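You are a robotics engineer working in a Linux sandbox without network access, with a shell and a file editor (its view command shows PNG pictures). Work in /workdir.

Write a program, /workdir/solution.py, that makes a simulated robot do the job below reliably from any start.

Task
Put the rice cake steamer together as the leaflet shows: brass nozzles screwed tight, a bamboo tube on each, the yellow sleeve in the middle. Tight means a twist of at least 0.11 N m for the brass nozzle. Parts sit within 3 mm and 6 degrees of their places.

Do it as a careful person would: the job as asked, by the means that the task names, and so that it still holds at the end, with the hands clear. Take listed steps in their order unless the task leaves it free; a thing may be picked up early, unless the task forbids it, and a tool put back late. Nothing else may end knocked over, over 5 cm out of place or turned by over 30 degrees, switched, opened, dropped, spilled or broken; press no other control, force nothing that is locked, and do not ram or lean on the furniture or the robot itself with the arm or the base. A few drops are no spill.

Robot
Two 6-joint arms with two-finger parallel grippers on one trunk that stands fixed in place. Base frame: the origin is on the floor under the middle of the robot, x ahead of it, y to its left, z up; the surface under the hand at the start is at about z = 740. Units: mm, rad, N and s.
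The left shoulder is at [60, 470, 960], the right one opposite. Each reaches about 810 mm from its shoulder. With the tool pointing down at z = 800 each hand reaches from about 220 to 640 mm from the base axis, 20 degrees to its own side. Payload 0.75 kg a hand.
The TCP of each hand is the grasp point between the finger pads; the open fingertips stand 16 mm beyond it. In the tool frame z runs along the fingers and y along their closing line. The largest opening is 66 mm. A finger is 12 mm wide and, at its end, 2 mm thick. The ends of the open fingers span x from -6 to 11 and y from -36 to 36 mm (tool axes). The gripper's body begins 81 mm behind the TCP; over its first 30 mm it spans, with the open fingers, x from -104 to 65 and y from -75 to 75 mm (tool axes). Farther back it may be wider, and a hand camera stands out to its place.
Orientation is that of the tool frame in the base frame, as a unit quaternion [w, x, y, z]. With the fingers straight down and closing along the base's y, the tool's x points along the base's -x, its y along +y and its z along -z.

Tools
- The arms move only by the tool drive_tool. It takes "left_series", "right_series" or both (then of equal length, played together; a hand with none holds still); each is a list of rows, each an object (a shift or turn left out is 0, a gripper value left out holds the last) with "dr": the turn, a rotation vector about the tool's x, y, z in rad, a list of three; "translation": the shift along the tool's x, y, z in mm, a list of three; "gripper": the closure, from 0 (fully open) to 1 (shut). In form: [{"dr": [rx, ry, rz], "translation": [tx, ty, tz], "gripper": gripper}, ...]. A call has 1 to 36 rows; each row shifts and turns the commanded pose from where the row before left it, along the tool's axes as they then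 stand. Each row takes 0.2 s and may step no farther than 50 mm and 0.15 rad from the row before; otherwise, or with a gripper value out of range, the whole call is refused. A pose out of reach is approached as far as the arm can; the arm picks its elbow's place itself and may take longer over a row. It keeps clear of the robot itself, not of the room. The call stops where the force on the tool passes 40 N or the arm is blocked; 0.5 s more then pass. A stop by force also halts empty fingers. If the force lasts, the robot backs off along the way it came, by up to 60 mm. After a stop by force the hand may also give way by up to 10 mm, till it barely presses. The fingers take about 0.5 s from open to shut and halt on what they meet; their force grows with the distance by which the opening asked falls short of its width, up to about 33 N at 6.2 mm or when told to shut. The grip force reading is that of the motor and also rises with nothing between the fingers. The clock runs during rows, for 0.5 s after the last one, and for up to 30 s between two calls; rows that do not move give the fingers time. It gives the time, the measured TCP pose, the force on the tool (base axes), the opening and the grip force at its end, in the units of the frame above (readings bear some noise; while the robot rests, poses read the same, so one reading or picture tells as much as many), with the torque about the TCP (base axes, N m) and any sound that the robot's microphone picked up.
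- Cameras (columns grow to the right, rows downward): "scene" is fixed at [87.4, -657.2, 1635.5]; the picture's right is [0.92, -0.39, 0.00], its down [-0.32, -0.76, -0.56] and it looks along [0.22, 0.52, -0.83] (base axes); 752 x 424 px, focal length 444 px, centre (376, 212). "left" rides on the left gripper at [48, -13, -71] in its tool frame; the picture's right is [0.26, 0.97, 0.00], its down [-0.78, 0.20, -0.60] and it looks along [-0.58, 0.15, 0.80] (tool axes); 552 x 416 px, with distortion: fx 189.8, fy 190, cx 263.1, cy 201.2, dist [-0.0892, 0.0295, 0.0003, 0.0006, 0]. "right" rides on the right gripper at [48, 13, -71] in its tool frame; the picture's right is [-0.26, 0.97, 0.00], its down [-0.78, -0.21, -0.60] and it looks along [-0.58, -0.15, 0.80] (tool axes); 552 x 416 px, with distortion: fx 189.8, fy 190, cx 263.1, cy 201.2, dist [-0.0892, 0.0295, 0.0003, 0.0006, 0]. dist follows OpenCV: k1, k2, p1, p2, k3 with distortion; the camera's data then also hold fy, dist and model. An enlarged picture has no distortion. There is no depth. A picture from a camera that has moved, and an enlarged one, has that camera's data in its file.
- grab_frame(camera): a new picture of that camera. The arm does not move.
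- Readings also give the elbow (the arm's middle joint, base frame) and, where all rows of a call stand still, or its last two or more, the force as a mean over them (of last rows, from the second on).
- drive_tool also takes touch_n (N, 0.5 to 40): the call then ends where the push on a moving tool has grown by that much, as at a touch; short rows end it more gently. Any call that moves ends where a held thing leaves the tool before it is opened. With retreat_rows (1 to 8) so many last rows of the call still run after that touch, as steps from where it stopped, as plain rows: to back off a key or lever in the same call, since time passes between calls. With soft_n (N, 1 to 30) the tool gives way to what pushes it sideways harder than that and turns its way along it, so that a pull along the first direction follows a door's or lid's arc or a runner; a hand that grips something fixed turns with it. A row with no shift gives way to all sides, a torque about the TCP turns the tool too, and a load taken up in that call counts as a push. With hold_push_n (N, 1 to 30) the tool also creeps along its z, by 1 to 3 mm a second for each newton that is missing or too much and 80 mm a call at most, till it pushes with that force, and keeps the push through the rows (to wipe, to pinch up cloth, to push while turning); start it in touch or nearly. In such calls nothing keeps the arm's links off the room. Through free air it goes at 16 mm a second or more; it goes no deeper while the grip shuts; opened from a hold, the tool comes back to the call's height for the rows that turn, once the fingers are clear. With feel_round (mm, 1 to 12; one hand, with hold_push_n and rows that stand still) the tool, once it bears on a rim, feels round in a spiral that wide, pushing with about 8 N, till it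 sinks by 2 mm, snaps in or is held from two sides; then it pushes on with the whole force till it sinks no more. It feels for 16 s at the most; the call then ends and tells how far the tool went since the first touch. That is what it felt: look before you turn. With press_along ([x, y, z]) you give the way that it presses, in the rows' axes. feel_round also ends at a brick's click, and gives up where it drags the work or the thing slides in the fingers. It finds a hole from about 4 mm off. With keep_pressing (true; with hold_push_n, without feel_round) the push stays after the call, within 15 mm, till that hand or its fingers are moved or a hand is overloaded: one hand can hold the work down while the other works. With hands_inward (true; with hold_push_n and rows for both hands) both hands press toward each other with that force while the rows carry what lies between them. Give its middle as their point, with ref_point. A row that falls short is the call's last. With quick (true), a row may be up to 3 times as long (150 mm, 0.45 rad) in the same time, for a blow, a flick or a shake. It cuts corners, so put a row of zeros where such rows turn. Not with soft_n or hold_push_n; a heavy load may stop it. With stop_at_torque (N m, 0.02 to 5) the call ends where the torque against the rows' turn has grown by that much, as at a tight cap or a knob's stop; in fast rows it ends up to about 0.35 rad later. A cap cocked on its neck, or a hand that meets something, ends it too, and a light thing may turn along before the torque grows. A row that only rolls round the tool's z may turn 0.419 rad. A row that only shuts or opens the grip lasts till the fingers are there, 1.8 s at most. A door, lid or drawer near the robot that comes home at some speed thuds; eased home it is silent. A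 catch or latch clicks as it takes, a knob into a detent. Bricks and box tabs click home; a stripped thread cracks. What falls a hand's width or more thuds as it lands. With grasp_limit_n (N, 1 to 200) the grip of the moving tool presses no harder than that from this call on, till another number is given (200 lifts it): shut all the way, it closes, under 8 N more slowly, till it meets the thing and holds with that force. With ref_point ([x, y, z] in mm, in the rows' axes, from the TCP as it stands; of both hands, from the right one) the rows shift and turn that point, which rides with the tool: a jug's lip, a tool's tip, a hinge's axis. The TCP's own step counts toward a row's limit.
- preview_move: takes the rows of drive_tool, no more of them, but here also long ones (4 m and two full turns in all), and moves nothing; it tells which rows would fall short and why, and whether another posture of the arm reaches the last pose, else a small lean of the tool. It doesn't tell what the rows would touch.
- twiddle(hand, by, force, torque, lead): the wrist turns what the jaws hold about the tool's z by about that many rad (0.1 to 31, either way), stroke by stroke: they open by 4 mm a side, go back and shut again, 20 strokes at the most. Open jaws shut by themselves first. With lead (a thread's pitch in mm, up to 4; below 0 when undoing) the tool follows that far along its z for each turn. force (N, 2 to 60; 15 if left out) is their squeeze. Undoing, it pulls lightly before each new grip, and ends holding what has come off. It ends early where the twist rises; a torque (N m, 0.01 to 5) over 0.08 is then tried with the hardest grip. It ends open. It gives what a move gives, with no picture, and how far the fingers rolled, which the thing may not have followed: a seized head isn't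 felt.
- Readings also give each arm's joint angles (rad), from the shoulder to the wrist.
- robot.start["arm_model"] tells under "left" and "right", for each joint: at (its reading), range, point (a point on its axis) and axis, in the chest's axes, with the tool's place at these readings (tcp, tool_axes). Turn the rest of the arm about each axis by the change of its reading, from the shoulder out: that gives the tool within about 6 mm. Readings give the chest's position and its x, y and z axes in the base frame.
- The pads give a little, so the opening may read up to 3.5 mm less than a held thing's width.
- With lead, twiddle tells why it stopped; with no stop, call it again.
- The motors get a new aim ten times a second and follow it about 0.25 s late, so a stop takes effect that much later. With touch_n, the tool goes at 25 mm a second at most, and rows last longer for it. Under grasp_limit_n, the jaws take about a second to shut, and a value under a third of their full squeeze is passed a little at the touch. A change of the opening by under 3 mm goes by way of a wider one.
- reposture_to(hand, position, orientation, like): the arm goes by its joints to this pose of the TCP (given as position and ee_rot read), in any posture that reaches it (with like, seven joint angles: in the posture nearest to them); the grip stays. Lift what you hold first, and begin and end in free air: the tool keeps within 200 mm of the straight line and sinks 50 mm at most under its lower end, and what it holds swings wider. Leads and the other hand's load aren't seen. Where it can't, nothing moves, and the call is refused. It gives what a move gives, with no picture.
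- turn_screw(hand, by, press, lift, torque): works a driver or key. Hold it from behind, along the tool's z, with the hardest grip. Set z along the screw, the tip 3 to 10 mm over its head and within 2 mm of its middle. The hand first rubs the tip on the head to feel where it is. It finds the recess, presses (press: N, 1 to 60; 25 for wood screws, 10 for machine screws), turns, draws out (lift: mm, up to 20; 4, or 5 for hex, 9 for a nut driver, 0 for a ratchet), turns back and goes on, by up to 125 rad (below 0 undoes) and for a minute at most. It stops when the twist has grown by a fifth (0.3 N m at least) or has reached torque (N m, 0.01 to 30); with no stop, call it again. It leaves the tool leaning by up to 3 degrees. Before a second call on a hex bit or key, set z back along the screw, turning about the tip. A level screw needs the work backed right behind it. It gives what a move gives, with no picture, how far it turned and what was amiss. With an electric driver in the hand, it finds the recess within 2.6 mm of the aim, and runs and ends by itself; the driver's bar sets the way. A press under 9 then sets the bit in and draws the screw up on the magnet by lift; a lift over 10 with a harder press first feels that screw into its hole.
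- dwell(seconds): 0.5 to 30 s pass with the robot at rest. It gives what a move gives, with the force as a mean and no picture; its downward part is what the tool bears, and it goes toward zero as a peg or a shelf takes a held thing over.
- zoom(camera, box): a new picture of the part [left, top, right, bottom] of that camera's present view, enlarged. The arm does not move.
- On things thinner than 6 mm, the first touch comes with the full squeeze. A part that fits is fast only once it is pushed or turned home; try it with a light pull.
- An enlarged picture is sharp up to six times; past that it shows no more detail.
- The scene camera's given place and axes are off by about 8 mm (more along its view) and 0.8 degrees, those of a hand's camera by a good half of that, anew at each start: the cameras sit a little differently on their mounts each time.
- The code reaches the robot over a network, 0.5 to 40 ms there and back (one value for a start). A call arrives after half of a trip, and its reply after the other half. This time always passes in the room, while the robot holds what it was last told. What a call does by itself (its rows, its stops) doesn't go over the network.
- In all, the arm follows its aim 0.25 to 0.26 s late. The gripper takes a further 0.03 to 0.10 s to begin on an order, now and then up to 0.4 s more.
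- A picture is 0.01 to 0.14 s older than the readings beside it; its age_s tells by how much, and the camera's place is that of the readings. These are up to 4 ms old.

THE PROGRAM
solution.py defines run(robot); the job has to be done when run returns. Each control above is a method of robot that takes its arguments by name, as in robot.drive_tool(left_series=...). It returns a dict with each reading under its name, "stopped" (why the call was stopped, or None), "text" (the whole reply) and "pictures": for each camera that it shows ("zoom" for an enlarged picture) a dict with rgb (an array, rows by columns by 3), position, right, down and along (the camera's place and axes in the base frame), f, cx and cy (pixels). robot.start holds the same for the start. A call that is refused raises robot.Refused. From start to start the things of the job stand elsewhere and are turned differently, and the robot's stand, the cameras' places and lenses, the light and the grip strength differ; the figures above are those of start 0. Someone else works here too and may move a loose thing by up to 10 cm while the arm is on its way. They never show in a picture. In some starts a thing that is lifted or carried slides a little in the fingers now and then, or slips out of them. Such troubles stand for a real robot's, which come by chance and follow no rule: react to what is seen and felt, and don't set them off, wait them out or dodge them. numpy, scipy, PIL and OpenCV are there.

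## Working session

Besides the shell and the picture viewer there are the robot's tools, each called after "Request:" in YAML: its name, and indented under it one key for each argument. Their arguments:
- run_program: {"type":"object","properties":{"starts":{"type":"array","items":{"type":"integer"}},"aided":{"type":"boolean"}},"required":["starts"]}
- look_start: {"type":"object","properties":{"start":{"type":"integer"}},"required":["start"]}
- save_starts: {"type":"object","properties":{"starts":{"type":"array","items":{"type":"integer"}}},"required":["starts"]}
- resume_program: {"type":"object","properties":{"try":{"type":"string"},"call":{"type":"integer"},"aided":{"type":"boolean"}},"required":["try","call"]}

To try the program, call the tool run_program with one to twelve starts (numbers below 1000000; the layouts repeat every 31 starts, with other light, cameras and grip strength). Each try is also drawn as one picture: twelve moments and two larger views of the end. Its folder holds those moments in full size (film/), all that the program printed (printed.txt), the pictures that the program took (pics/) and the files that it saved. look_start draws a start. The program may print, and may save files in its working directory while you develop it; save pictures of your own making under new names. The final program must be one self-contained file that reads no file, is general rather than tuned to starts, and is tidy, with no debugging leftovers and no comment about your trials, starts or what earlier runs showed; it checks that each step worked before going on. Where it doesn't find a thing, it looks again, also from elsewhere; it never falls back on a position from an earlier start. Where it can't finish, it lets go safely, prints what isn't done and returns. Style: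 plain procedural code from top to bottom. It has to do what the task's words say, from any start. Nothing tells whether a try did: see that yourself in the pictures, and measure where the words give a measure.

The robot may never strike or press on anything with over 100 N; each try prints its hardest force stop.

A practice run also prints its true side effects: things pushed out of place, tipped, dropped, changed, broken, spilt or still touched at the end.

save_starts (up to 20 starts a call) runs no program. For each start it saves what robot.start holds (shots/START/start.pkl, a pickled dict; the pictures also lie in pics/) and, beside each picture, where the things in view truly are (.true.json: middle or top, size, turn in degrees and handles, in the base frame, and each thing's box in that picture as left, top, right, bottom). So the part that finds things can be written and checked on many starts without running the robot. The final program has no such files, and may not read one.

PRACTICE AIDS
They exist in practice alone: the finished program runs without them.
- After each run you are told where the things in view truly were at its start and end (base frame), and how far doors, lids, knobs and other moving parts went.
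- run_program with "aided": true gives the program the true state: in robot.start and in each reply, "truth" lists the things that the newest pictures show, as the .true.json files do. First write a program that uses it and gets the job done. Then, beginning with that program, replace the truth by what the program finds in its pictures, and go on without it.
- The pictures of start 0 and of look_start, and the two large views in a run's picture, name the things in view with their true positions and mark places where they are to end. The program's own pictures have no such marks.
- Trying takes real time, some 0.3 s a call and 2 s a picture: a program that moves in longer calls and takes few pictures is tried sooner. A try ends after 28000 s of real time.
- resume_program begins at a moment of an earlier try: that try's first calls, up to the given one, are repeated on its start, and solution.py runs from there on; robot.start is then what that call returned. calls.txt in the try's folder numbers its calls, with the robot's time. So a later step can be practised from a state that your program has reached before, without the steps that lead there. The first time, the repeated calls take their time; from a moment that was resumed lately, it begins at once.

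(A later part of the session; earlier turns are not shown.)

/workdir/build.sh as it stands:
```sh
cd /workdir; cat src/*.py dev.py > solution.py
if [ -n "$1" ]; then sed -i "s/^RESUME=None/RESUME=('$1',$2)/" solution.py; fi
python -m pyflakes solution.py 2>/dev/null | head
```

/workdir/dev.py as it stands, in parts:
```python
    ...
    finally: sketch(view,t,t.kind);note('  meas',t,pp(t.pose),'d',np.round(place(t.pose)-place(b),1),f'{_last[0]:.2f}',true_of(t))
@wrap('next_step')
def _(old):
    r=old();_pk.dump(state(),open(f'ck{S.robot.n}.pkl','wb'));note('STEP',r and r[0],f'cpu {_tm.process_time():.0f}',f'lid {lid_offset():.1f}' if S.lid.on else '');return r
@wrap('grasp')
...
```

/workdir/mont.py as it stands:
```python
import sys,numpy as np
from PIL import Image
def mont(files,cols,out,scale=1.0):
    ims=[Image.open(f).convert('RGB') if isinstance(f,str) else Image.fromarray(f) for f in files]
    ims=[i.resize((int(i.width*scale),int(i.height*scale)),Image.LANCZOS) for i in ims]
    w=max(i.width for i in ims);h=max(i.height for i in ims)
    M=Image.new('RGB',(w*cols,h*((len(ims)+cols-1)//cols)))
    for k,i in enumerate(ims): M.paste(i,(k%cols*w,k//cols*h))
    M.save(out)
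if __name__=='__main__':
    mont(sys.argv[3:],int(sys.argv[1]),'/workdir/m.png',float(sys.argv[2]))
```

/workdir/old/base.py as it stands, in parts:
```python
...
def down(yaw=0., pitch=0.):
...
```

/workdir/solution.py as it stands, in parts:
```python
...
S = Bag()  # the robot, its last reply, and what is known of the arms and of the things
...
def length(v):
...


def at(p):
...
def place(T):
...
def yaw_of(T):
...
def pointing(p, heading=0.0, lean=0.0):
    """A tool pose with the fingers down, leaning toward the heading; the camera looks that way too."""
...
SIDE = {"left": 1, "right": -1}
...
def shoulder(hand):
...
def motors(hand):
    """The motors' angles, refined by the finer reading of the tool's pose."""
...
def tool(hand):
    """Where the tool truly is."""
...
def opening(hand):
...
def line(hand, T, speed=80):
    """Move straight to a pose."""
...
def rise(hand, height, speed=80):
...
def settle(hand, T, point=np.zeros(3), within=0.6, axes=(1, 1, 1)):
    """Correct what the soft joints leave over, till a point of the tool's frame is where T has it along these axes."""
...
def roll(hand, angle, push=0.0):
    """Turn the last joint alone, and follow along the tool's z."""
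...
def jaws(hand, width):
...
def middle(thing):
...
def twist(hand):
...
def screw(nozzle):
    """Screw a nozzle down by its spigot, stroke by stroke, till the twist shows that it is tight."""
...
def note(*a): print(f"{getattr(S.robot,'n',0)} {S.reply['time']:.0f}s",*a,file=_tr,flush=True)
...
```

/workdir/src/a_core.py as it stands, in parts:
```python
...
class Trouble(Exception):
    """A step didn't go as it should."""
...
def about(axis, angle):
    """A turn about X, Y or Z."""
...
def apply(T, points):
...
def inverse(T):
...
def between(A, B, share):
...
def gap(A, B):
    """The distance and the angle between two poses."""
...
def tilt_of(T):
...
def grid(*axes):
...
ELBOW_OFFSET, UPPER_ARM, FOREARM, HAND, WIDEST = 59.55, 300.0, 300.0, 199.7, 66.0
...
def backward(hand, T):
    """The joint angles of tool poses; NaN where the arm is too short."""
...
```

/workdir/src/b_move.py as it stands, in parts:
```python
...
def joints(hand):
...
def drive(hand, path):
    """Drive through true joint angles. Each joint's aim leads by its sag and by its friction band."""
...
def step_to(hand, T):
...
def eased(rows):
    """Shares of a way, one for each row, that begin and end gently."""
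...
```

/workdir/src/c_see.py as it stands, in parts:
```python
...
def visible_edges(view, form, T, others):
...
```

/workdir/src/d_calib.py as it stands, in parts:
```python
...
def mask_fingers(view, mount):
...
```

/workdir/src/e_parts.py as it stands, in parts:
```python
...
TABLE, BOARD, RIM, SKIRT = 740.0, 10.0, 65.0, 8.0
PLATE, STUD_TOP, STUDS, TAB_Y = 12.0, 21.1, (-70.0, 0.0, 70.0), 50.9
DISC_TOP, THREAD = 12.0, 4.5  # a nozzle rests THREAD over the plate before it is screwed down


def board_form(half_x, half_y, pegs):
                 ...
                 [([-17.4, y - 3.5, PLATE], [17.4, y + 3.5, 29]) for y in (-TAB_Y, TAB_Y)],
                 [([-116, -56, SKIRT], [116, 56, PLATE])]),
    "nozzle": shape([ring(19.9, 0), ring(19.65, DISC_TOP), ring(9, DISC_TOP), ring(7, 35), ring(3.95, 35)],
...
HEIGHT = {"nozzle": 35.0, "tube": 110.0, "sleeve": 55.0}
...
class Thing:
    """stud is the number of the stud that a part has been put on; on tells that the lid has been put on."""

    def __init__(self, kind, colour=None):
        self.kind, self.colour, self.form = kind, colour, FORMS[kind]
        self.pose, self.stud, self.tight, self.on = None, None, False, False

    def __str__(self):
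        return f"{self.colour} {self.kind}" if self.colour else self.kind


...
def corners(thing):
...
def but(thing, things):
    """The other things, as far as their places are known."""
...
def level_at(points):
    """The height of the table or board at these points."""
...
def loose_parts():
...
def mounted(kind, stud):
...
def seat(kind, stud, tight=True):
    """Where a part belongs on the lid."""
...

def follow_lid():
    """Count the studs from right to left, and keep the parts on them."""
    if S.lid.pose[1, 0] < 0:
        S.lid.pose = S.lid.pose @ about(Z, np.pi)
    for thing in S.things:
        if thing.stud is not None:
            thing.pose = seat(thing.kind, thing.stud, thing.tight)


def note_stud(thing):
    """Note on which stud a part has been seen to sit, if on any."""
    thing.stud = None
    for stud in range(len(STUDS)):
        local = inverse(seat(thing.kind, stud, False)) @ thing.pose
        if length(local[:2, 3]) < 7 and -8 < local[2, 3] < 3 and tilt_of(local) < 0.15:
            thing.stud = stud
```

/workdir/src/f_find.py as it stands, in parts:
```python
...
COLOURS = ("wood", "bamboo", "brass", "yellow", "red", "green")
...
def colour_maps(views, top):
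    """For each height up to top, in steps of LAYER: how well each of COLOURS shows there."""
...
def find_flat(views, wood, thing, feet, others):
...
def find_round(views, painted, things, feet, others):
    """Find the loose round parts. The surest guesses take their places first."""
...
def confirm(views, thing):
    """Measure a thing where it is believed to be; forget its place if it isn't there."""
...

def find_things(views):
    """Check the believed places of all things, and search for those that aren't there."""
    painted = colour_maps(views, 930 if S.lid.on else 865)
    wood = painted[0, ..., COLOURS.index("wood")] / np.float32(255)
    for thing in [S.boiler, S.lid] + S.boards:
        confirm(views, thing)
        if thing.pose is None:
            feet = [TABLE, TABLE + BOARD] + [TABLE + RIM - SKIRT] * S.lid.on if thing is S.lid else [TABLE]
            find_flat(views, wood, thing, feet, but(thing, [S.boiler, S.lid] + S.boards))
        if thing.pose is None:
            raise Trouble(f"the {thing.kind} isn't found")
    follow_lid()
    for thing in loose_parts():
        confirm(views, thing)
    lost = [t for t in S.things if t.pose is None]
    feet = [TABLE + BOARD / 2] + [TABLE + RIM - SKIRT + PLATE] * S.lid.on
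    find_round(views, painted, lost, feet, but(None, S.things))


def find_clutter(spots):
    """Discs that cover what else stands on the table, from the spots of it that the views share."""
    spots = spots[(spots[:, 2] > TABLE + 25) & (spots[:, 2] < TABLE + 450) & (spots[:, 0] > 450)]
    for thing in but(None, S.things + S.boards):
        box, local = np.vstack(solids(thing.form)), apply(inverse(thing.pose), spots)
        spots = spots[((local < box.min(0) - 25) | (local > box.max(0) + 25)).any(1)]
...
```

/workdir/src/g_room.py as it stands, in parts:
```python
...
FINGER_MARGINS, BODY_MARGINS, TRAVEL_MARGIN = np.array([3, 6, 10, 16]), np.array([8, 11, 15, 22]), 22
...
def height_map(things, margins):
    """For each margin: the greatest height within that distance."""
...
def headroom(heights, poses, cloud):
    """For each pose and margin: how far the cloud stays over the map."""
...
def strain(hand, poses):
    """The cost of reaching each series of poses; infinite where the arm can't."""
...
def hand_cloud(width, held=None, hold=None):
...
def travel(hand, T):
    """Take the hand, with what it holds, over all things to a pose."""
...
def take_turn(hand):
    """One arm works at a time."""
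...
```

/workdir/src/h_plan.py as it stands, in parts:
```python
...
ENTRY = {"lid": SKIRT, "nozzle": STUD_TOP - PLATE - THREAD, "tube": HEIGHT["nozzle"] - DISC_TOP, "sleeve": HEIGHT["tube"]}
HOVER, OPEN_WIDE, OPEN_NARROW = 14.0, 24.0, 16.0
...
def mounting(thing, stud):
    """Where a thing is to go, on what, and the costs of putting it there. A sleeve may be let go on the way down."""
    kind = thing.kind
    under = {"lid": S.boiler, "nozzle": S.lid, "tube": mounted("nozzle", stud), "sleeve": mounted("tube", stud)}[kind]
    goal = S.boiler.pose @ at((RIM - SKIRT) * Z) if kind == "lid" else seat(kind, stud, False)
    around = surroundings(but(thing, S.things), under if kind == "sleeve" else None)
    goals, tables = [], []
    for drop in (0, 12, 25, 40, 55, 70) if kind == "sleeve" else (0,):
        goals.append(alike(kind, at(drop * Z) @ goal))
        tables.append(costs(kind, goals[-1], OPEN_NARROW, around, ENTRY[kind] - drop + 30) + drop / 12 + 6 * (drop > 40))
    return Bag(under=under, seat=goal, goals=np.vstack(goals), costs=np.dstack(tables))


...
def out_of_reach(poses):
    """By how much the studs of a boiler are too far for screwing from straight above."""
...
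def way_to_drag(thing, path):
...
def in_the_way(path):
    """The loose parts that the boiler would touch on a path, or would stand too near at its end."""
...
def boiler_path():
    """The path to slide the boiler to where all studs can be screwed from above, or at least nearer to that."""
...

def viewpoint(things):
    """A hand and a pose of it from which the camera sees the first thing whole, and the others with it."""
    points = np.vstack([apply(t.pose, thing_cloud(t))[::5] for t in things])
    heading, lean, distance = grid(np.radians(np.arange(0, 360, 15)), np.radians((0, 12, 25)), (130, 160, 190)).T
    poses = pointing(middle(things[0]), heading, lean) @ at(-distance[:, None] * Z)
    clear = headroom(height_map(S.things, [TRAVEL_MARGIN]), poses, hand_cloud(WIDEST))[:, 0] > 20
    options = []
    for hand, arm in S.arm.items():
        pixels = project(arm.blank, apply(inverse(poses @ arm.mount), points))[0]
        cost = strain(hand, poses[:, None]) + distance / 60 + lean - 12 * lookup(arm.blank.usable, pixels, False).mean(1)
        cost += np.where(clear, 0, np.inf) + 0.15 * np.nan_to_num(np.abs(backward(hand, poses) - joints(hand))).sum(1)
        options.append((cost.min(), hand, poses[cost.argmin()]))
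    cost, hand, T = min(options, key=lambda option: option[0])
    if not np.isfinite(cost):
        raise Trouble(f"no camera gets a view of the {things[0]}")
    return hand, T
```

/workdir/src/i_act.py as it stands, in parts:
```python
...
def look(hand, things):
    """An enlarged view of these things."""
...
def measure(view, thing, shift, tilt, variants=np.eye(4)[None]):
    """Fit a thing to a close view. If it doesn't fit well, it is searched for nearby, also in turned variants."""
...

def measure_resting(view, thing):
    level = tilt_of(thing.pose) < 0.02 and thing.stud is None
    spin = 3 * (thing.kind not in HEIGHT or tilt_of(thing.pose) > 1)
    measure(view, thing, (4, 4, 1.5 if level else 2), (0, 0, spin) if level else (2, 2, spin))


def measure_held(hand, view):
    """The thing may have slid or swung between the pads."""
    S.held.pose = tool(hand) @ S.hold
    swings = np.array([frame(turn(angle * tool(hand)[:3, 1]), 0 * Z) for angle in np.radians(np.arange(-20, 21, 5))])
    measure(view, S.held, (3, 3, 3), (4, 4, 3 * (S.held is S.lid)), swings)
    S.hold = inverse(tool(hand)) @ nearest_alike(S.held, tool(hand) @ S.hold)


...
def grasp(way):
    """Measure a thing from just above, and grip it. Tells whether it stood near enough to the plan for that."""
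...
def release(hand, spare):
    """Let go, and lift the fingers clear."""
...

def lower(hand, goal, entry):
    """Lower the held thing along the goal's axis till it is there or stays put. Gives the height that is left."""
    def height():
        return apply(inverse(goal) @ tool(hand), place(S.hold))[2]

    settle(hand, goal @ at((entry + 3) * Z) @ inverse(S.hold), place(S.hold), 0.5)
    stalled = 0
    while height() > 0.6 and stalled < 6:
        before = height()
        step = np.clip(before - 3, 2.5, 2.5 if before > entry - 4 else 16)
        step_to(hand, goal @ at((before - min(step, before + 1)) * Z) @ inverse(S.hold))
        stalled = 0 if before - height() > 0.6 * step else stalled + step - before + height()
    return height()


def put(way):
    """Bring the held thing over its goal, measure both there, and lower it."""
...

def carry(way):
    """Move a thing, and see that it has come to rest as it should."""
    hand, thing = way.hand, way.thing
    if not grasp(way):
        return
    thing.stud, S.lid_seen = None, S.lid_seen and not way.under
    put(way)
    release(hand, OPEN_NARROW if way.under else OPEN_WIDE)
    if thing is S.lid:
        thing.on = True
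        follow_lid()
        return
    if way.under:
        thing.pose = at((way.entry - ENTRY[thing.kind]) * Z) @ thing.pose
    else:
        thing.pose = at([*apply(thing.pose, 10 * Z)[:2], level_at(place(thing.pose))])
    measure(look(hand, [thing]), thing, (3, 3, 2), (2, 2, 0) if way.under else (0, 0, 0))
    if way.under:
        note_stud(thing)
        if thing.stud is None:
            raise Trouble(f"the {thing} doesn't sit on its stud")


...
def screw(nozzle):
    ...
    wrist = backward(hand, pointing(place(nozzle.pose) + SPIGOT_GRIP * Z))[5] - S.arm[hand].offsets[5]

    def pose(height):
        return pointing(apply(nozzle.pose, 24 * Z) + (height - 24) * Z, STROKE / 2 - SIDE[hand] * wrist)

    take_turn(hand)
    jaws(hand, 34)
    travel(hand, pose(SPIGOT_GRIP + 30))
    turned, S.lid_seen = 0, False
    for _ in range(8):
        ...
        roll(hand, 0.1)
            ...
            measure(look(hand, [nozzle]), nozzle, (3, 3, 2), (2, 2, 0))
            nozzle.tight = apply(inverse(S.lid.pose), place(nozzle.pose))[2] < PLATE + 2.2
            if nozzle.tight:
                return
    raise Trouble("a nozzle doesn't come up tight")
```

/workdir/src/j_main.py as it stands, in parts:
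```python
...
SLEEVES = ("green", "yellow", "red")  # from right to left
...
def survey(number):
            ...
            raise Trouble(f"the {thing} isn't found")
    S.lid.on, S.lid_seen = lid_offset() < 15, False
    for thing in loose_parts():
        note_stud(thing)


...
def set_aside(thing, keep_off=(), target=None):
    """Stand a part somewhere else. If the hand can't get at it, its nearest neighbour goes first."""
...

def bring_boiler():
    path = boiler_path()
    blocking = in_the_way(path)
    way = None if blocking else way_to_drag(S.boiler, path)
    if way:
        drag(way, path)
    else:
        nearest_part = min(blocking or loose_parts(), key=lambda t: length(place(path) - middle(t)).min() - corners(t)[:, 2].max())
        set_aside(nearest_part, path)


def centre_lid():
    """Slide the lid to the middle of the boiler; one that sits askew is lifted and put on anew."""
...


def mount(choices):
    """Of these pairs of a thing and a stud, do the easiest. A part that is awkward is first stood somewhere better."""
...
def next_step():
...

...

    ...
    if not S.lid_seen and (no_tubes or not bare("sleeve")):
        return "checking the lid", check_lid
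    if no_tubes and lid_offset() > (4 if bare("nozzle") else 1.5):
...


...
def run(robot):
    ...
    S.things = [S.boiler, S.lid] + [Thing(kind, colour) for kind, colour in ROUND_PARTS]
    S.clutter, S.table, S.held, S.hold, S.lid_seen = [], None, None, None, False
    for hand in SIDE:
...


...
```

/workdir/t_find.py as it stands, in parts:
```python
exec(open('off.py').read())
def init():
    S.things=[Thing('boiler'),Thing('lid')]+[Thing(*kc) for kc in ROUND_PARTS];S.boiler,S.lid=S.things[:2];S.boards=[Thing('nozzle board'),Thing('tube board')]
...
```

View /workdir/m.png

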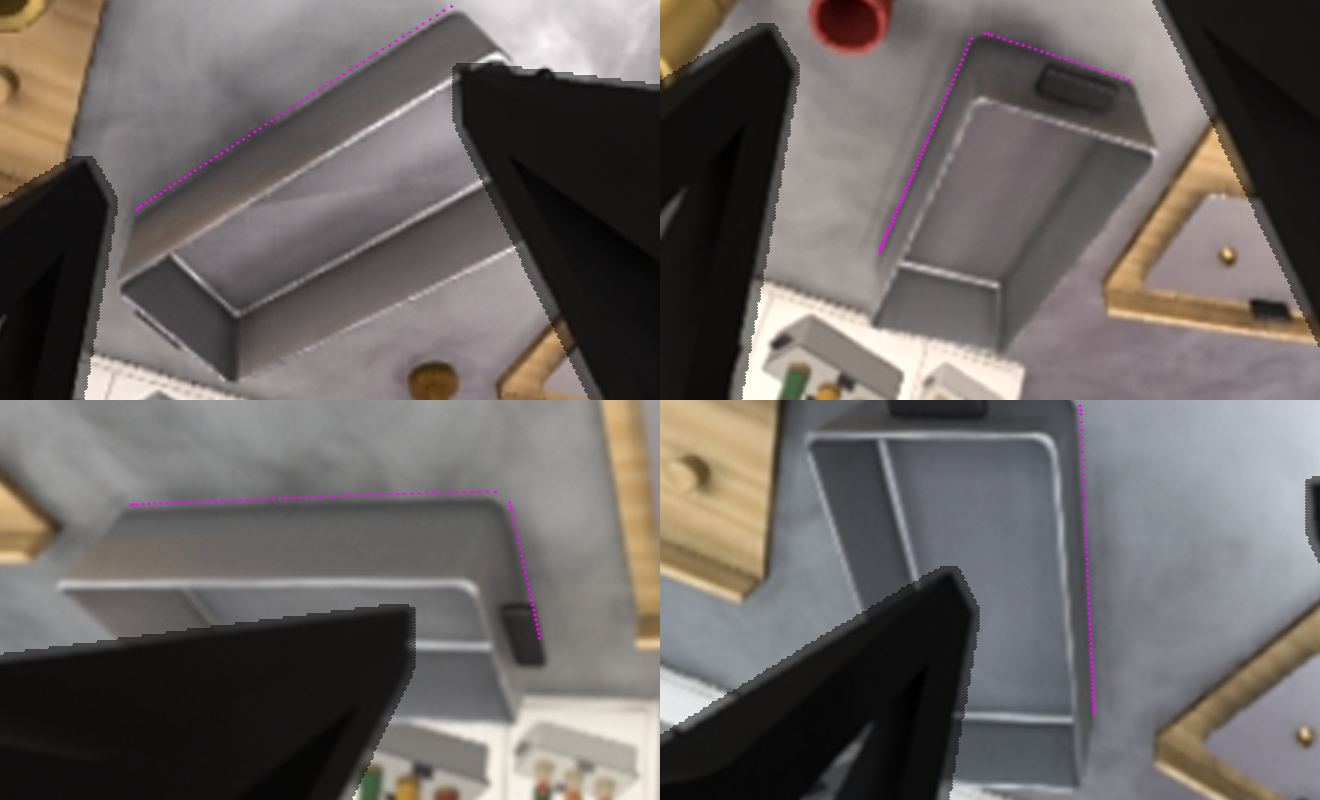

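```bash
cd /workdir; cat > x_twist.py <<'E'

def work(first):
    nz=[t for t in S.things if t.kind=='nozzle' and t.stud is not None and not t.tight][0]
    screw(nz)
    hand = min(SIDE, key=lambda hand: length(place(nz.pose) - shoulder(hand)))
    def tr():
        S.robot.grab_frame(camera=hand)
        c=[u for u in S.robot.truth if u['name'].endswith('nozzle')];u=min(c,key=lambda u:length(middle(nz)-u['centre']))
        l=[u for u in S.robot.truth if u['name'].endswith('lid')]
        return u['yaw'],l and l[0]['yaw']
    roll(hand, SIDE[hand] * motors(hand)[5])
    jaws(hand,56)
    T=pointing(place(nz.pose)+19*Z,yaw_of(tool(hand))+np.pi)
    line(hand,at(5*Z)@T,40);settle(hand,T,within=0.5)
    fr=[]
    for a in (0.03,)*5+(-0.03,)*6: roll(hand,a);fr.append(twist(hand))
    note('free',np.round(fr,2),tr())
    jaws(hand,0);note('disc',opening(hand),S.reply[hand+'_grasp_force'],tr())
    out=[]
    for k in range(16): roll(hand,-0.02 if k<8 else -0.07);out.append(f"{twist(hand):.2f}/{S.reply[hand+'_torque'][2]:.2f}/{tr()[0]:.0f}")
    note('undo',*out);out=[]
    for k in range(48):
        roll(hand,0.025);y=tr();out.append(f"{twist(hand):.2f}/{S.reply[hand+'_torque'][2]:.2f}/{y[0]:.0f}/{y[1]}")
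        if twist(hand)>0.42: break
    note('do',*out)
    jaws(hand,56);rise(hand,40)
E
sh build.sh 021_start2 153; cat x_twist.py >> solution.py
```

```text
(no output)
```

Request:
resume_program:
  try: "021_start2"
  call: 153
  aided: true

```text
start 2: the program crashed; ended at 248 s after 8 calls; force stops 0; side effects: none; picture: runs/022_start2/film.png
truly, at the start (base frame, mm): steamer boiler middle [451.0, 20.0, 772.0], turned -32.0 degrees; steamer lid middle [485.0, 368.0, 764.0], turned -87.0 degrees; bamboo tube middle [307.0, -293.0, 805.0], turned -106.0 degrees; red rattan sleeve middle [316.0, -223.0, 777.0], turned -105.0 degrees; bamboo tube middle [476.0, -253.0, 805.0], turned -54.0 degrees; yellow rattan sleeve middle [373.0, -407.0, 767.0], turned 173.0 degrees; bamboo tube middle [359.0, -148.0, 805.0], turned -47.0 degrees; green rattan sleeve middle [555.0, -220.0, 767.0], turned 2.0 degrees; brass nozzle middle [273.0, 273.0, 757.0], turned -99.0 degrees; brass nozzle middle [332.0, 418.0, 767.0], turned -165.0 degrees; brass nozzle middle [586.0, 182.0, 757.0], turned -76.0 degrees; tube board middle [403.0, -242.0, 756.0], turned -90.0 degrees; nozzle board middle [445.0, 366.0, 756.0], turned -87.0 degrees
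truly, at the end (base frame, mm): steamer boiler middle [378.0, 25.0, 772.0], turned -91.0 degrees; steamer lid middle [377.0, 25.0, 811.0], turned -91.0 degrees; bamboo tube middle [307.0, -293.0, 805.0], turned -106.0 degrees; red rattan sleeve middle [316.0, -223.0, 777.0], turned -105.0 degrees; bamboo tube middle [476.0, -253.0, 805.0], turned -54.0 degrees; yellow rattan sleeve middle [373.0, -407.0, 767.0], turned 173.0 degrees; bamboo tube middle [359.0, -148.0, 805.0], turned -47.0 degrees; green rattan sleeve middle [555.0, -220.0, 767.0], turned 2.0 degrees; brass nozzle middle [370.0, -51.0, 831.0], turned -176.0 degrees; brass nozzle middle [332.0, 418.0, 767.0], turned -165.0 degrees; brass nozzle middle [586.0, 182.0, 757.0], turned -76.0 degrees; tube board middle [403.0, -242.0, 756.0], turned -90.0 degrees; steamer leaflet middle [754.0, -20.0, 873.0], turned -95.0 degrees; nozzle board middle [445.0, 366.0, 756.0], turned -87.0 degrees
time 248 cpu 1 MB 104
Traceback (most recent call last):
  File "solution.py", line 1873, in <lambda>
    old=globals()[name];globals()[name]=lambda *a,**k:f(old,*a,**k)
                                                      ~^^^^^^^^^^^^
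  File "solution.py", line 1912, in _
    sv=globals()['survey'];globals()['survey']=lambda n:n and sv(n);work(0)
                                                                    ~~~~^^^
  File "solution.py", line 1917, in work
    screw(nz)
    ~~~~~^^^^
  File "solution.py", line 1613, in screw
    measure(look(hand, [nozzle]), nozzle, (3, 3, 2), (2, 2, 0))
    ~~~~~~~^^^^^^^^^^^^^^^^^^^^^^^^^^^^^^^^^^^^^^^^^^^^^^^^^^^^
  File "solution.py", line 1873, in <lambda>
    old=globals()[name];globals()[name]=lambda *a,**k:f(old,*a,**k)
                                                      ~^^^^^^^^^^^^
  File "solution.py", line 1882, in _
    try: return old(view,t,*a,**k)
                ~~~^^^^^^^^^^^^^^^
  File "solution.py", line 1416, in measure
    raise Trouble(f"the {thing} isn't seen where it should be")
<run_path>.Trouble: the brass nozzle isn't seen where it should be
```

```bash
cd /workdir; cat runs/022_start2/trace.txt; ls runs/022_start2 runs/022_start2/pics; python mont.py 2 1 runs/022_start2/d*.jpg runs/021_start2/d0161_nozzle.jpg
```

```text
161 248s   meas brass nozzle [372.5 -42.1 814.6] z[-0.2 -0. ] yaw-33.5 d [0. 0. 0.] 0.38 TRUE [370, -51, 831] -176 T20
161 248s PRINT time 248 cpu 1 MB 104
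runs/022_start2:
calls.txt
d0161_nozzle.jpg
film
film.png
log.pkl
pics
printed.txt
solution.py
trace.txt

runs/022_start2/pics:
179_zoom.json
179_zoom.png
188_zoom.json
188_zoom.png
```

View /workdir/m.png

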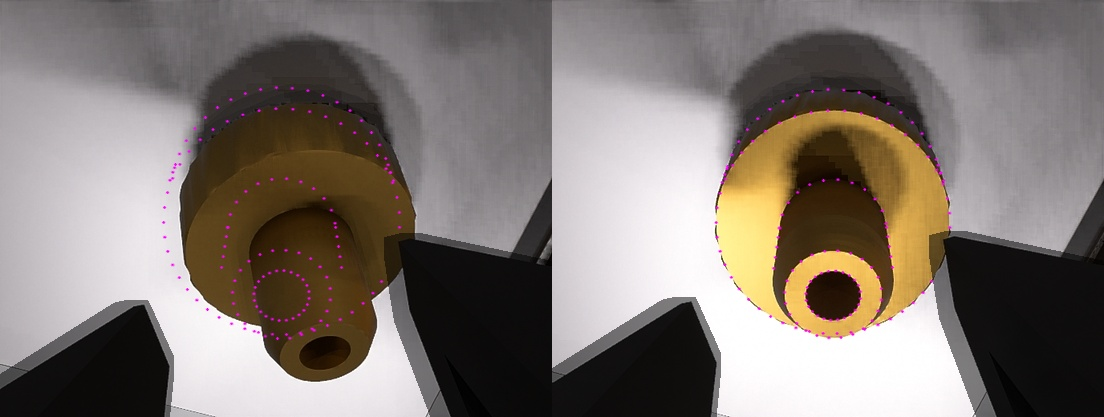

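```bash
cd /workdir; cat > ed.py <<'E'
import re
def sub(f,a,b,n=1):
    f='/workdir/src/'+f;s=open(f).read()
    assert s.count(a)>=1,(f,a[:60])
    assert n!=1 or s.count(a)==1,('many',f,a[:60])
    open(f,'w').write(s.replace(a,b))
def fn(f,name,text):
    """replace (or delete) a top-level function"""
    f='/workdir/src/'+f;s=open(f).read()
    m=re.search(r'^def '+name+r'\(.*?(?=^\S|\Z)',s.replace('\ndef '+name+'(','\ndef '+name+'(',1),re.S|re.M)
    i=s.index('\ndef '+name+'(')+1
    m=re.search(r'\n\n\n(?=\S)',s[i:]);j=i+m.end() if m else len(s)
    text=text.strip('\n')
    s=s[:i]+((text+('\n\n\n' if m else '\n')) if text else '')+s[j:]
    open(f,'w').write(s.rstrip('\n')+'\n')
E
cat > e1.py <<'E'
from ed import *
sub('e_parts.py','[([-116, -56, SKIRT], [116, 56, PLATE])]','[([-117.5, -58, SKIRT - 2], [117.5, 58, PLATE])]')
sub('e_parts.py','''    """stud is the number of the stud that a part has been put on; on tells that the lid has been put on."""
''','''    """stud is the number of the stud that a part has been put on; tight tells that a nozzle is screwed down."""
''')
sub('e_parts.py','self.pose, self.stud, self.tight, self.on = None, None, False, False','self.pose, self.stud, self.tight = None, None, False')
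fn('e_parts.py','follow_lid','''
def follow_lid():
    """Count the studs from right to left, and keep the parts on them."""
    riding = [t for t in S.things if t.stud is not None]
    if S.lid.pose[1, 0] < 0 and not riding:
        S.lid.pose = S.lid.pose @ about(Z, np.pi)
    for thing in riding:
        thing.pose = seat(thing.kind, thing.stud, thing.tight)


def nearest_alike(thing, T):
    """The thing's pose, but for a half turn of the lid or the boiler that brings it nearer to T."""
    if thing.kind in HEIGHT:
        return thing.pose
    return min((thing.pose, thing.pose @ about(Z, np.pi)), key=lambda pose: gap(pose, T)[1])


def lid_offset():
    """How far the lid's edge is from its place on the boiler."""
    goal, edge = S.boiler.pose @ LID_SEAT, np.array([110 * X, -110 * X, 50 * Y, -50 * Y])
    return np.abs(apply(inverse(goal) @ nearest_alike(S.lid, goal), edge) - edge).max()


def join_lid_and_boiler(T):
    """Both stand level, at the place and the turn of T."""
    S.boiler.pose = at([*place(T)[:2], TABLE]) @ about(Z, yaw_of(T))
    S.lid.pose = S.boiler.pose @ LID_SEAT
    follow_lid()
''')
sub('e_parts.py','''before it is screwed down
''','''before it is screwed down
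LID_SEAT = at((RIM - SKIRT) * Z)
''')
sub('e_parts.py','length(local[:2, 3]) < 7 and','length(local[:2, 3]) < 6 and')
fn('f_find.py','find_things','''
def find_things(views):
    """Check the believed places of all things, and search for those that aren't there."""
    painted = colour_maps(views, 865 if S.table is None else 930)
    wood = painted[0, ..., COLOURS.index("wood")] / np.float32(255)
    flat, lid_before = [S.boiler, S.lid] + S.boards, S.lid.pose
    for thing in flat:
        confirm(views, thing)
        if thing.pose is None:
            feet = [TABLE, TABLE + BOARD] + [TABLE + RIM - SKIRT] * (lid_before is not None)
            find_flat(views, wood, thing, feet if thing is S.lid else [TABLE], but(thing, flat))
        if thing.pose is None:
            raise Trouble(f"the {thing.kind} isn't found")
    if lid_before is not None:
        S.lid.pose = nearest_alike(S.lid, lid_before)
    follow_lid()
    for thing in S.things:
        if thing.kind in HEIGHT and not thing.tight:
            thing.stud = None
            confirm(views, thing)
    lost = [t for t in S.things if t.pose is None]
    feet = [TABLE + BOARD / 2] + [TABLE + RIM - SKIRT + PLATE] * S.lid_on
    find_round(views, painted, lost, feet, but(None, S.things))
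''')
sub('h_plan.py','S.boiler.pose @ at((RIM - SKIRT) * Z) if kind','S.boiler.pose @ LID_SEAT if kind')
fn('h_plan.py','viewpoint','''
def showing(view, thing):
    """How well a view fixes a thing's place, from 0 to 1: that takes edges which run both ways."""
    tangents = visible_edges(view, thing.form, thing.pose, but(thing, S.things))[1][:, :2]
    fewest = np.linalg.eigvalsh(tangents.T @ tangents)[0]
    return fewest / (fewest + 12)


def viewpoint(things, hands, poses, extra_costs):
    """Of these hands and tool poses, the pair that gives the best view of the things."""
    width = opening(hands[0]) if S.held else WIDEST
    heights = height_map(but(S.held, S.things), [TRAVEL_MARGIN])
    clear, options = headroom(heights, poses, hand_cloud(width, S.held, S.hold))[:, 0] > 20, []
    for hand in hands:
        view = Bag(**{**vars(S.arm[hand].blank), "width": width})
        mask_fingers(view, S.arm[hand].mount)
        cost = extra_costs + strain(hand, poses[:, None]) + 0.1 * np.abs(backward(hand, poses) - joints(hand)).sum(1)
        for T, own in zip(poses[clear & np.isfinite(cost)], cost[clear & np.isfinite(cost)]):
            view.camera = T @ S.arm[hand].mount
            if S.held:
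                S.held.pose = T @ S.hold
            options.append((own - 20 * sum(showing(view, thing) for thing in things), hand, T))
    if not options:
        raise Trouble(f"no camera gets a view of the {things[0]}")
    return min(options, key=lambda option: option[0])[1:]
''')
fn('i_act.py','nearest_alike','')
fn('i_act.py','lower','''
def lower(hand, goal, entry):
    """Lower the held thing along the goal's axis till it is there or stays put. Gives the height that is left."""
    def height():
        return apply(inverse(goal) @ tool(hand), place(S.hold))[2]

    settle(hand, goal @ at((entry + 3) * Z) @ inverse(S.hold), place(S.hold), 0.5)
    stalled, free_sag = 0, S.arm[hand].sag
    while height() > 0.6 and stalled < 6:
        before = height()
        step = np.clip(before - 3, 2.5, 2.5 if before > entry - 4 else 16)
        step_to(hand, goal @ at((before - min(step, before + 1)) * Z) @ inverse(S.hold))
        stalled = 0 if before - height() > 0.6 * step else stalled + step - before + height()
    S.arm[hand].sag = free_sag
    return height()
''')
fn('i_act.py','put','''
def aim_at(view, under, goal):
    """Measure what a thing is to go on, and move the goal along with that."""
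    before = under.pose
    measure_resting(view, under)
    return nearest_alike(under, before) @ inverse(before) @ goal


def put(way):
    """Bring the held thing over its goal, measure both there, and lower it. If it sticks, try a little aside."""
    hand, thing, under, goal = way.hand, way.thing, way.under, way.goal
    for attempt in range(7):
        if thing is S.lid:  # it hides the boiler from straight above
            across = np.arange(-120, 121, 30)
            shifts = grid(across, across, (60, 100))
            travel(hand, viewpoint([under], [hand], at(shifts) @ goal @ inverse(S.hold), length(shifts) / 80)[1])
            thing.pose = tool(hand) @ S.hold
            goal = aim_at(look(hand, [under]), under, goal)
        travel(hand, at((way.entry + HOVER) * Z) @ goal @ inverse(S.hold))
        thing.pose = tool(hand) @ S.hold
        view = look(hand, [thing, under] if under else [thing])
        measure_held(hand, view)
        if under and thing is not S.lid:
            goal = aim_at(view, under, goal)
        if gap(S.hold, inverse(way.grip))[1] > 0.35:
            raise Trouble(f"the {thing} has swung in the fingers")
        aim = at(apply(about(Z, 2.5 * attempt), 2 * X * (attempt > 1))) @ goal
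        settle(hand, at((way.entry + HOVER) * Z) @ aim @ inverse(S.hold), place(S.hold), 2.5)
        if lower(hand, aim, way.entry) < min(3.5, 0.5 * way.entry if under else 4):
            return
    raise Trouble(f"the {thing} doesn't go down into its place")
''')
fn('i_act.py','carry','''
def carry(way):
    """Move a thing, and see that it has come to rest as it should."""
    hand, thing = way.hand, way.thing
    if not grasp(way):
        return
    thing.stud = None
    put(way)
    release(hand, OPEN_NARROW if way.under else OPEN_WIDE)
    if thing is S.lid:
        S.lid_on, S.checked = True, False
        follow_lid()
    elif way.under:
        thing.pose = at((way.entry - ENTRY[thing.kind]) * Z) @ thing.pose
        measure(look(hand, [thing]), thing, (3, 3, 2), (2, 2, 0))
        note_stud(thing)
        if thing.stud is None:
            raise Trouble(f"the {thing} doesn't sit on its stud")
    else:
        thing.pose = at([*apply(thing.pose, 10 * Z)[:2], level_at(place(thing.pose))])
        measure_resting(look(hand, [thing]), thing)
''')
fn('i_act.py','drag','''
def drag(way, goal):
    """Slide the boiler over the table, by its wall or by the lid that sits on it."""
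    hand, thing = way.hand, way.thing
    if not grasp(way):
        return
    start, S.taken_at = tool(hand) @ S.hold, None
    goal = at((start - goal)[2, 3] * Z) @ goal
    lift = at(6 * Z * (thing is S.boiler))
    far, angle = gap(start, goal)
    poses = [lift @ between(start, goal, share) @ inverse(S.hold) for share in eased((far + 150 * angle) / 9)]
    drive(hand, backward(hand, np.array(poses)))
    settle(hand, goal @ inverse(S.hold), place(S.hold), 2.5)
    release(hand, OPEN_NARROW)
    if thing is S.lid:
        join_lid_and_boiler(thing.pose)
        S.checked = False
    else:
        thing.pose = at([*place(thing.pose)[:2], TABLE]) @ about(Z, yaw_of(thing.pose))
        measure_resting(look_down_on([thing]), thing)
''')
fn('i_act.py','inspect','''
def look_down_on(things):
    """A view of the boiler, or of the lid and the boiler, from well above."""
    heading, lean, distance = grid(np.radians(np.arange(0, 360, 30)), np.radians((0, 14, 28)), (130, 170, 210)).T
    poses = pointing(middle(things[0]), yaw_of(things[0].pose) + heading, lean) @ at(-distance[:, None] * Z)
    hand, T = viewpoint(things, list(SIDE), poses, distance / 60)
    take_turn(hand)
    jaws(hand, WIDEST)
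    travel(hand, T)
    return look(hand, things + [t for t in S.things if t.stud is not None])
''')
fn('i_act.py','measure_resting','''
def measure_resting(view, thing):
    flat, level = thing.kind not in HEIGHT, tilt_of(thing.pose) < 0.02 and thing.stud is None and thing is not S.lid
    spin, turns = 3 * (flat or tilt_of(thing.pose) > 1), about(Z, np.radians((0, -4, 4, -8, 8) if flat else (0,)))
    measure(view, thing, (4, 4, 1.5 if level else 2), (0, 0, spin) if level else (2, 2, spin), turns)
''')
sub('i_act.py','turned, S.lid_seen = 0, False','turned = 0')
sub('i_act.py','''            nozzle.tight = apply(inverse(S.lid.pose), place(nozzle.pose))[2] < PLATE + 2.2
            if nozzle.tight:
                return
''','''            nozzle.tight = bool((nozzle.pose - seat("nozzle", nozzle.stud))[2, 3] < 0.6 * THREAD)
            if nozzle.tight:
                return join_lid_and_boiler(at(place(nozzle.pose - seat("nozzle", nozzle.stud))) @ S.lid.pose)
''')
sub('j_main.py','''    S.lid.on, S.lid_seen = lid_offset() < 15, False
''','''    S.lid_on, S.checked = bool(lid_offset() < 15), False
''')
fn('j_main.py','lid_offset','')
fn('j_main.py','centre_lid','')
fn('j_main.py','bring_boiler','''
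def bring_boiler():
    """Slide the boiler to where the studs can be screwed from above. What is in the way is set aside first."""
    path = boiler_path()
    blocking = in_the_way(path)
    thing, own_path = (S.lid, path @ LID_SEAT) if S.lid_on else (S.boiler, path)
    way = None if blocking else way_to_drag(thing, own_path)
    if way:
        return drag(way, own_path[-1])
    set_aside(min(blocking or loose_parts(), key=lambda t: length(place(path) - middle(t)).min() - corners(t)[:, 2].max()), path)
''')
fn('j_main.py','next_step','''
def check_steamer():
    """Measure all that has been put together. The boiler's handles tell whether the lid sits in the middle."""
    view = look_down_on([S.lid, S.boiler])
    measure_resting(view, S.lid)
    S.boiler.pose = at([*place(S.lid.pose)[:2], TABLE]) @ about(Z, yaw_of(S.lid.pose))
    measure(view, S.boiler, (4, 4, 0.5), (0, 0, 0.5))
    S.lid_on = S.checked = bool(lid_offset() < 4.5)
    if S.lid_on:
        join_lid_and_boiler(S.lid.pose)
        for thing in [t for t in S.things if t.stud is not None and t.kind != "nozzle"]:
            measure_resting(view, thing)
            note_stud(thing)


def next_step():
    """The leaflet's next step, as words and a function; None when all is done."""
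    def bare(kind):
        return [stud for stud in range(len(STUDS)) if not mounted(kind, stud)]

    def loose(kind):
        return [t for t in loose_parts() if t.kind == kind]

    untightened = [t for t in S.things if t.kind == "nozzle" and not t.tight]
    if S.lid_on and not S.checked:
        return "checking the steamer", check_steamer
    if untightened and out_of_reach(S.boiler.pose) > (16 if S.lid_on else 8):
        return "drawing the boiler within reach", bring_boiler
    if not S.lid_on:
        return "putting the lid on", lambda: mount([(S.lid, None)])
    for nozzle in untightened:
        if nozzle.stud is not None:
            return "screwing a nozzle tight", lambda: screw(nozzle)
    if bare("nozzle"):
        return "putting the nozzles on", lambda: mount([(t, bare("nozzle")[0]) for t in loose("nozzle")])
    if bare("tube"):
        return "putting the tubes on", lambda: mount([(t, bare("tube")[-1]) for t in loose("tube")])
    if bare("sleeve"):
        S.checked = len(bare("sleeve")) > 1
        return "putting the sleeves on", lambda: mount([(t, SLEEVES.index(t.colour)) for t in loose("sleeve")])
    return None
''')
fn('j_main.py','check_lid','')
sub('j_main.py','S.clutter, S.table, S.held, S.hold, S.lid_seen = [], None, None, None, False','S.clutter, S.table, S.held, S.hold, S.lid_on, S.checked = [], None, None, None, False, False')
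E
python e1.py; sed -i 's/if S.lid.on else/if S.lid_on else/' dev.py
sed -i "s/^def init():/def init():\n    S.table=None;S.lid_on=False/" t_find.py; grep -n "lid.on\|lid_seen" src/*.py t_*.py dev.py; cat t_plan.py
```

```text
src/f_find.py:265:    feet = [TABLE + BOARD / 2] + [TABLE + RIM - SKIRT + PLATE] * S.lid_on
src/i_act.py:139:        S.lid_on, S.checked = True, False
src/j_main.py:54:    S.lid_on, S.checked = bool(lid_offset() < 15), False
src/j_main.py:74:    thing, own_path = (S.lid, path @ LID_SEAT) if S.lid_on else (S.boiler, path)
src/j_main.py:102:    S.lid_on = S.checked = bool(lid_offset() < 4.5)
src/j_main.py:103:    if S.lid_on:
src/j_main.py:119:    if S.lid_on and not S.checked:
src/j_main.py:121:    if untightened and out_of_reach(S.boiler.pose) > (16 if S.lid_on else 8):
src/j_main.py:123:    if not S.lid_on:
src/j_main.py:124:        return "putting the lid on", lambda: mount([(S.lid, None)])
src/j_main.py:163:    S.clutter, S.table, S.held, S.hold, S.lid_on, S.checked = [], None, None, None, False, False
t_find.py:3:    S.table=None;S.lid_on=False
t_plan.py:4:    init();tr=truth(s);S.arm={h:Bag(offsets=np.zeros(6)) for h in SIDE};S.clutter=[];S.held=S.hold=None;S.lid_seen=False
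t_plan.py:23:def check_lid(): S.lid_seen=True
dev.py:56:    r=old();_pk.dump(state(),open(f'ck{S.robot.n}.pkl','wb'));note('STEP',r and r[0],f'cpu {_tm.process_time():.0f}',f'lid {lid_offset():.1f}' if S.lid_on else '');return r
# planning only: things jump to their goals
__name__='x';exec(open('t_find.py').read())
def world(s):
    init();tr=truth(s);S.arm={h:Bag(offsets=np.zeros(6)) for h in SIDE};S.clutter=[];S.held=S.hold=None;S.lid_seen=False
    for t in S.things+S.boards:
        u=next(u for u in tr if u['name'].endswith(t.kind) and (t.colour or '') in u['name']);tr.remove(u)
        if t.kind in HEIGHT: t.pose=at(u['centre'])@about(Z,D(u['yaw']))@about(Y,D(u['tilt']))@at(-HEIGHT[t.kind]/2*Z)
        else: t.pose=at([*u['centre'][:2],u['foot_top_z'][0]])@about(Z,D(u['yaw']))
        if t.kind in HEIGHT and not u['tilt']: t.pose[2,3]=u['foot_top_z'][0]
        pass
    for t in loose_parts(): straighten(t)
    S.table=cv2.convexHull(np.vstack([corners(t)[:,:2] for t in S.things+S.boards]).astype(np.float32))
def lean(way):
    return f"{np.degrees(np.pi-tilt_of(way.grip)):.0f}"
def carry(way):
    t=way.thing;t.pose=way.goal
    out.append(f"{way.hand[0].upper()}:{t.kind[0]}{lean(way)}"+('' if way.under else f">{place(way.goal)[:2].astype(int)}")+f"({way.cost:.1f})"+(f"drop{ENTRY[t.kind]-way.entry:.0f}" if way.under and ENTRY[t.kind]-way.entry>1 else ''))
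    if t is S.lid: t.on=True;follow_lid()
    elif way.under: t.pose=at((way.entry-ENTRY[t.kind])*Z)@t.pose;note_stud(t);assert t.stud is not None
def drag(way,path):
    way.thing.pose=path[-1];out.append(f"{way.hand[0].upper()}:drag{lean(way)}x{way.grip[0,3]:.0f}>{place(path[-1])[:2].astype(int)}y{np.degrees(yaw_of(path[-1]))%180:.0f}({way.cost:.1f})")
def screw(n): n.tight=True;follow_lid()
def check_lid(): S.lid_seen=True
def play():
    global out
    out=[];t0=time.time()
    try:
        for k in range(40):
            st=next_step()
            if not st: break
            st[1]()
        else: out.append('LOOP')
    except Trouble as e: out.append('FAIL '+str(e))
    return f"{time.time()-t0:.0f}s "+' '.join(out)
if sys.argv[0]=='t_plan.py':
  for s in map(int,sys.argv[1:]):
    world(s);print(s,play(),flush=True)
```

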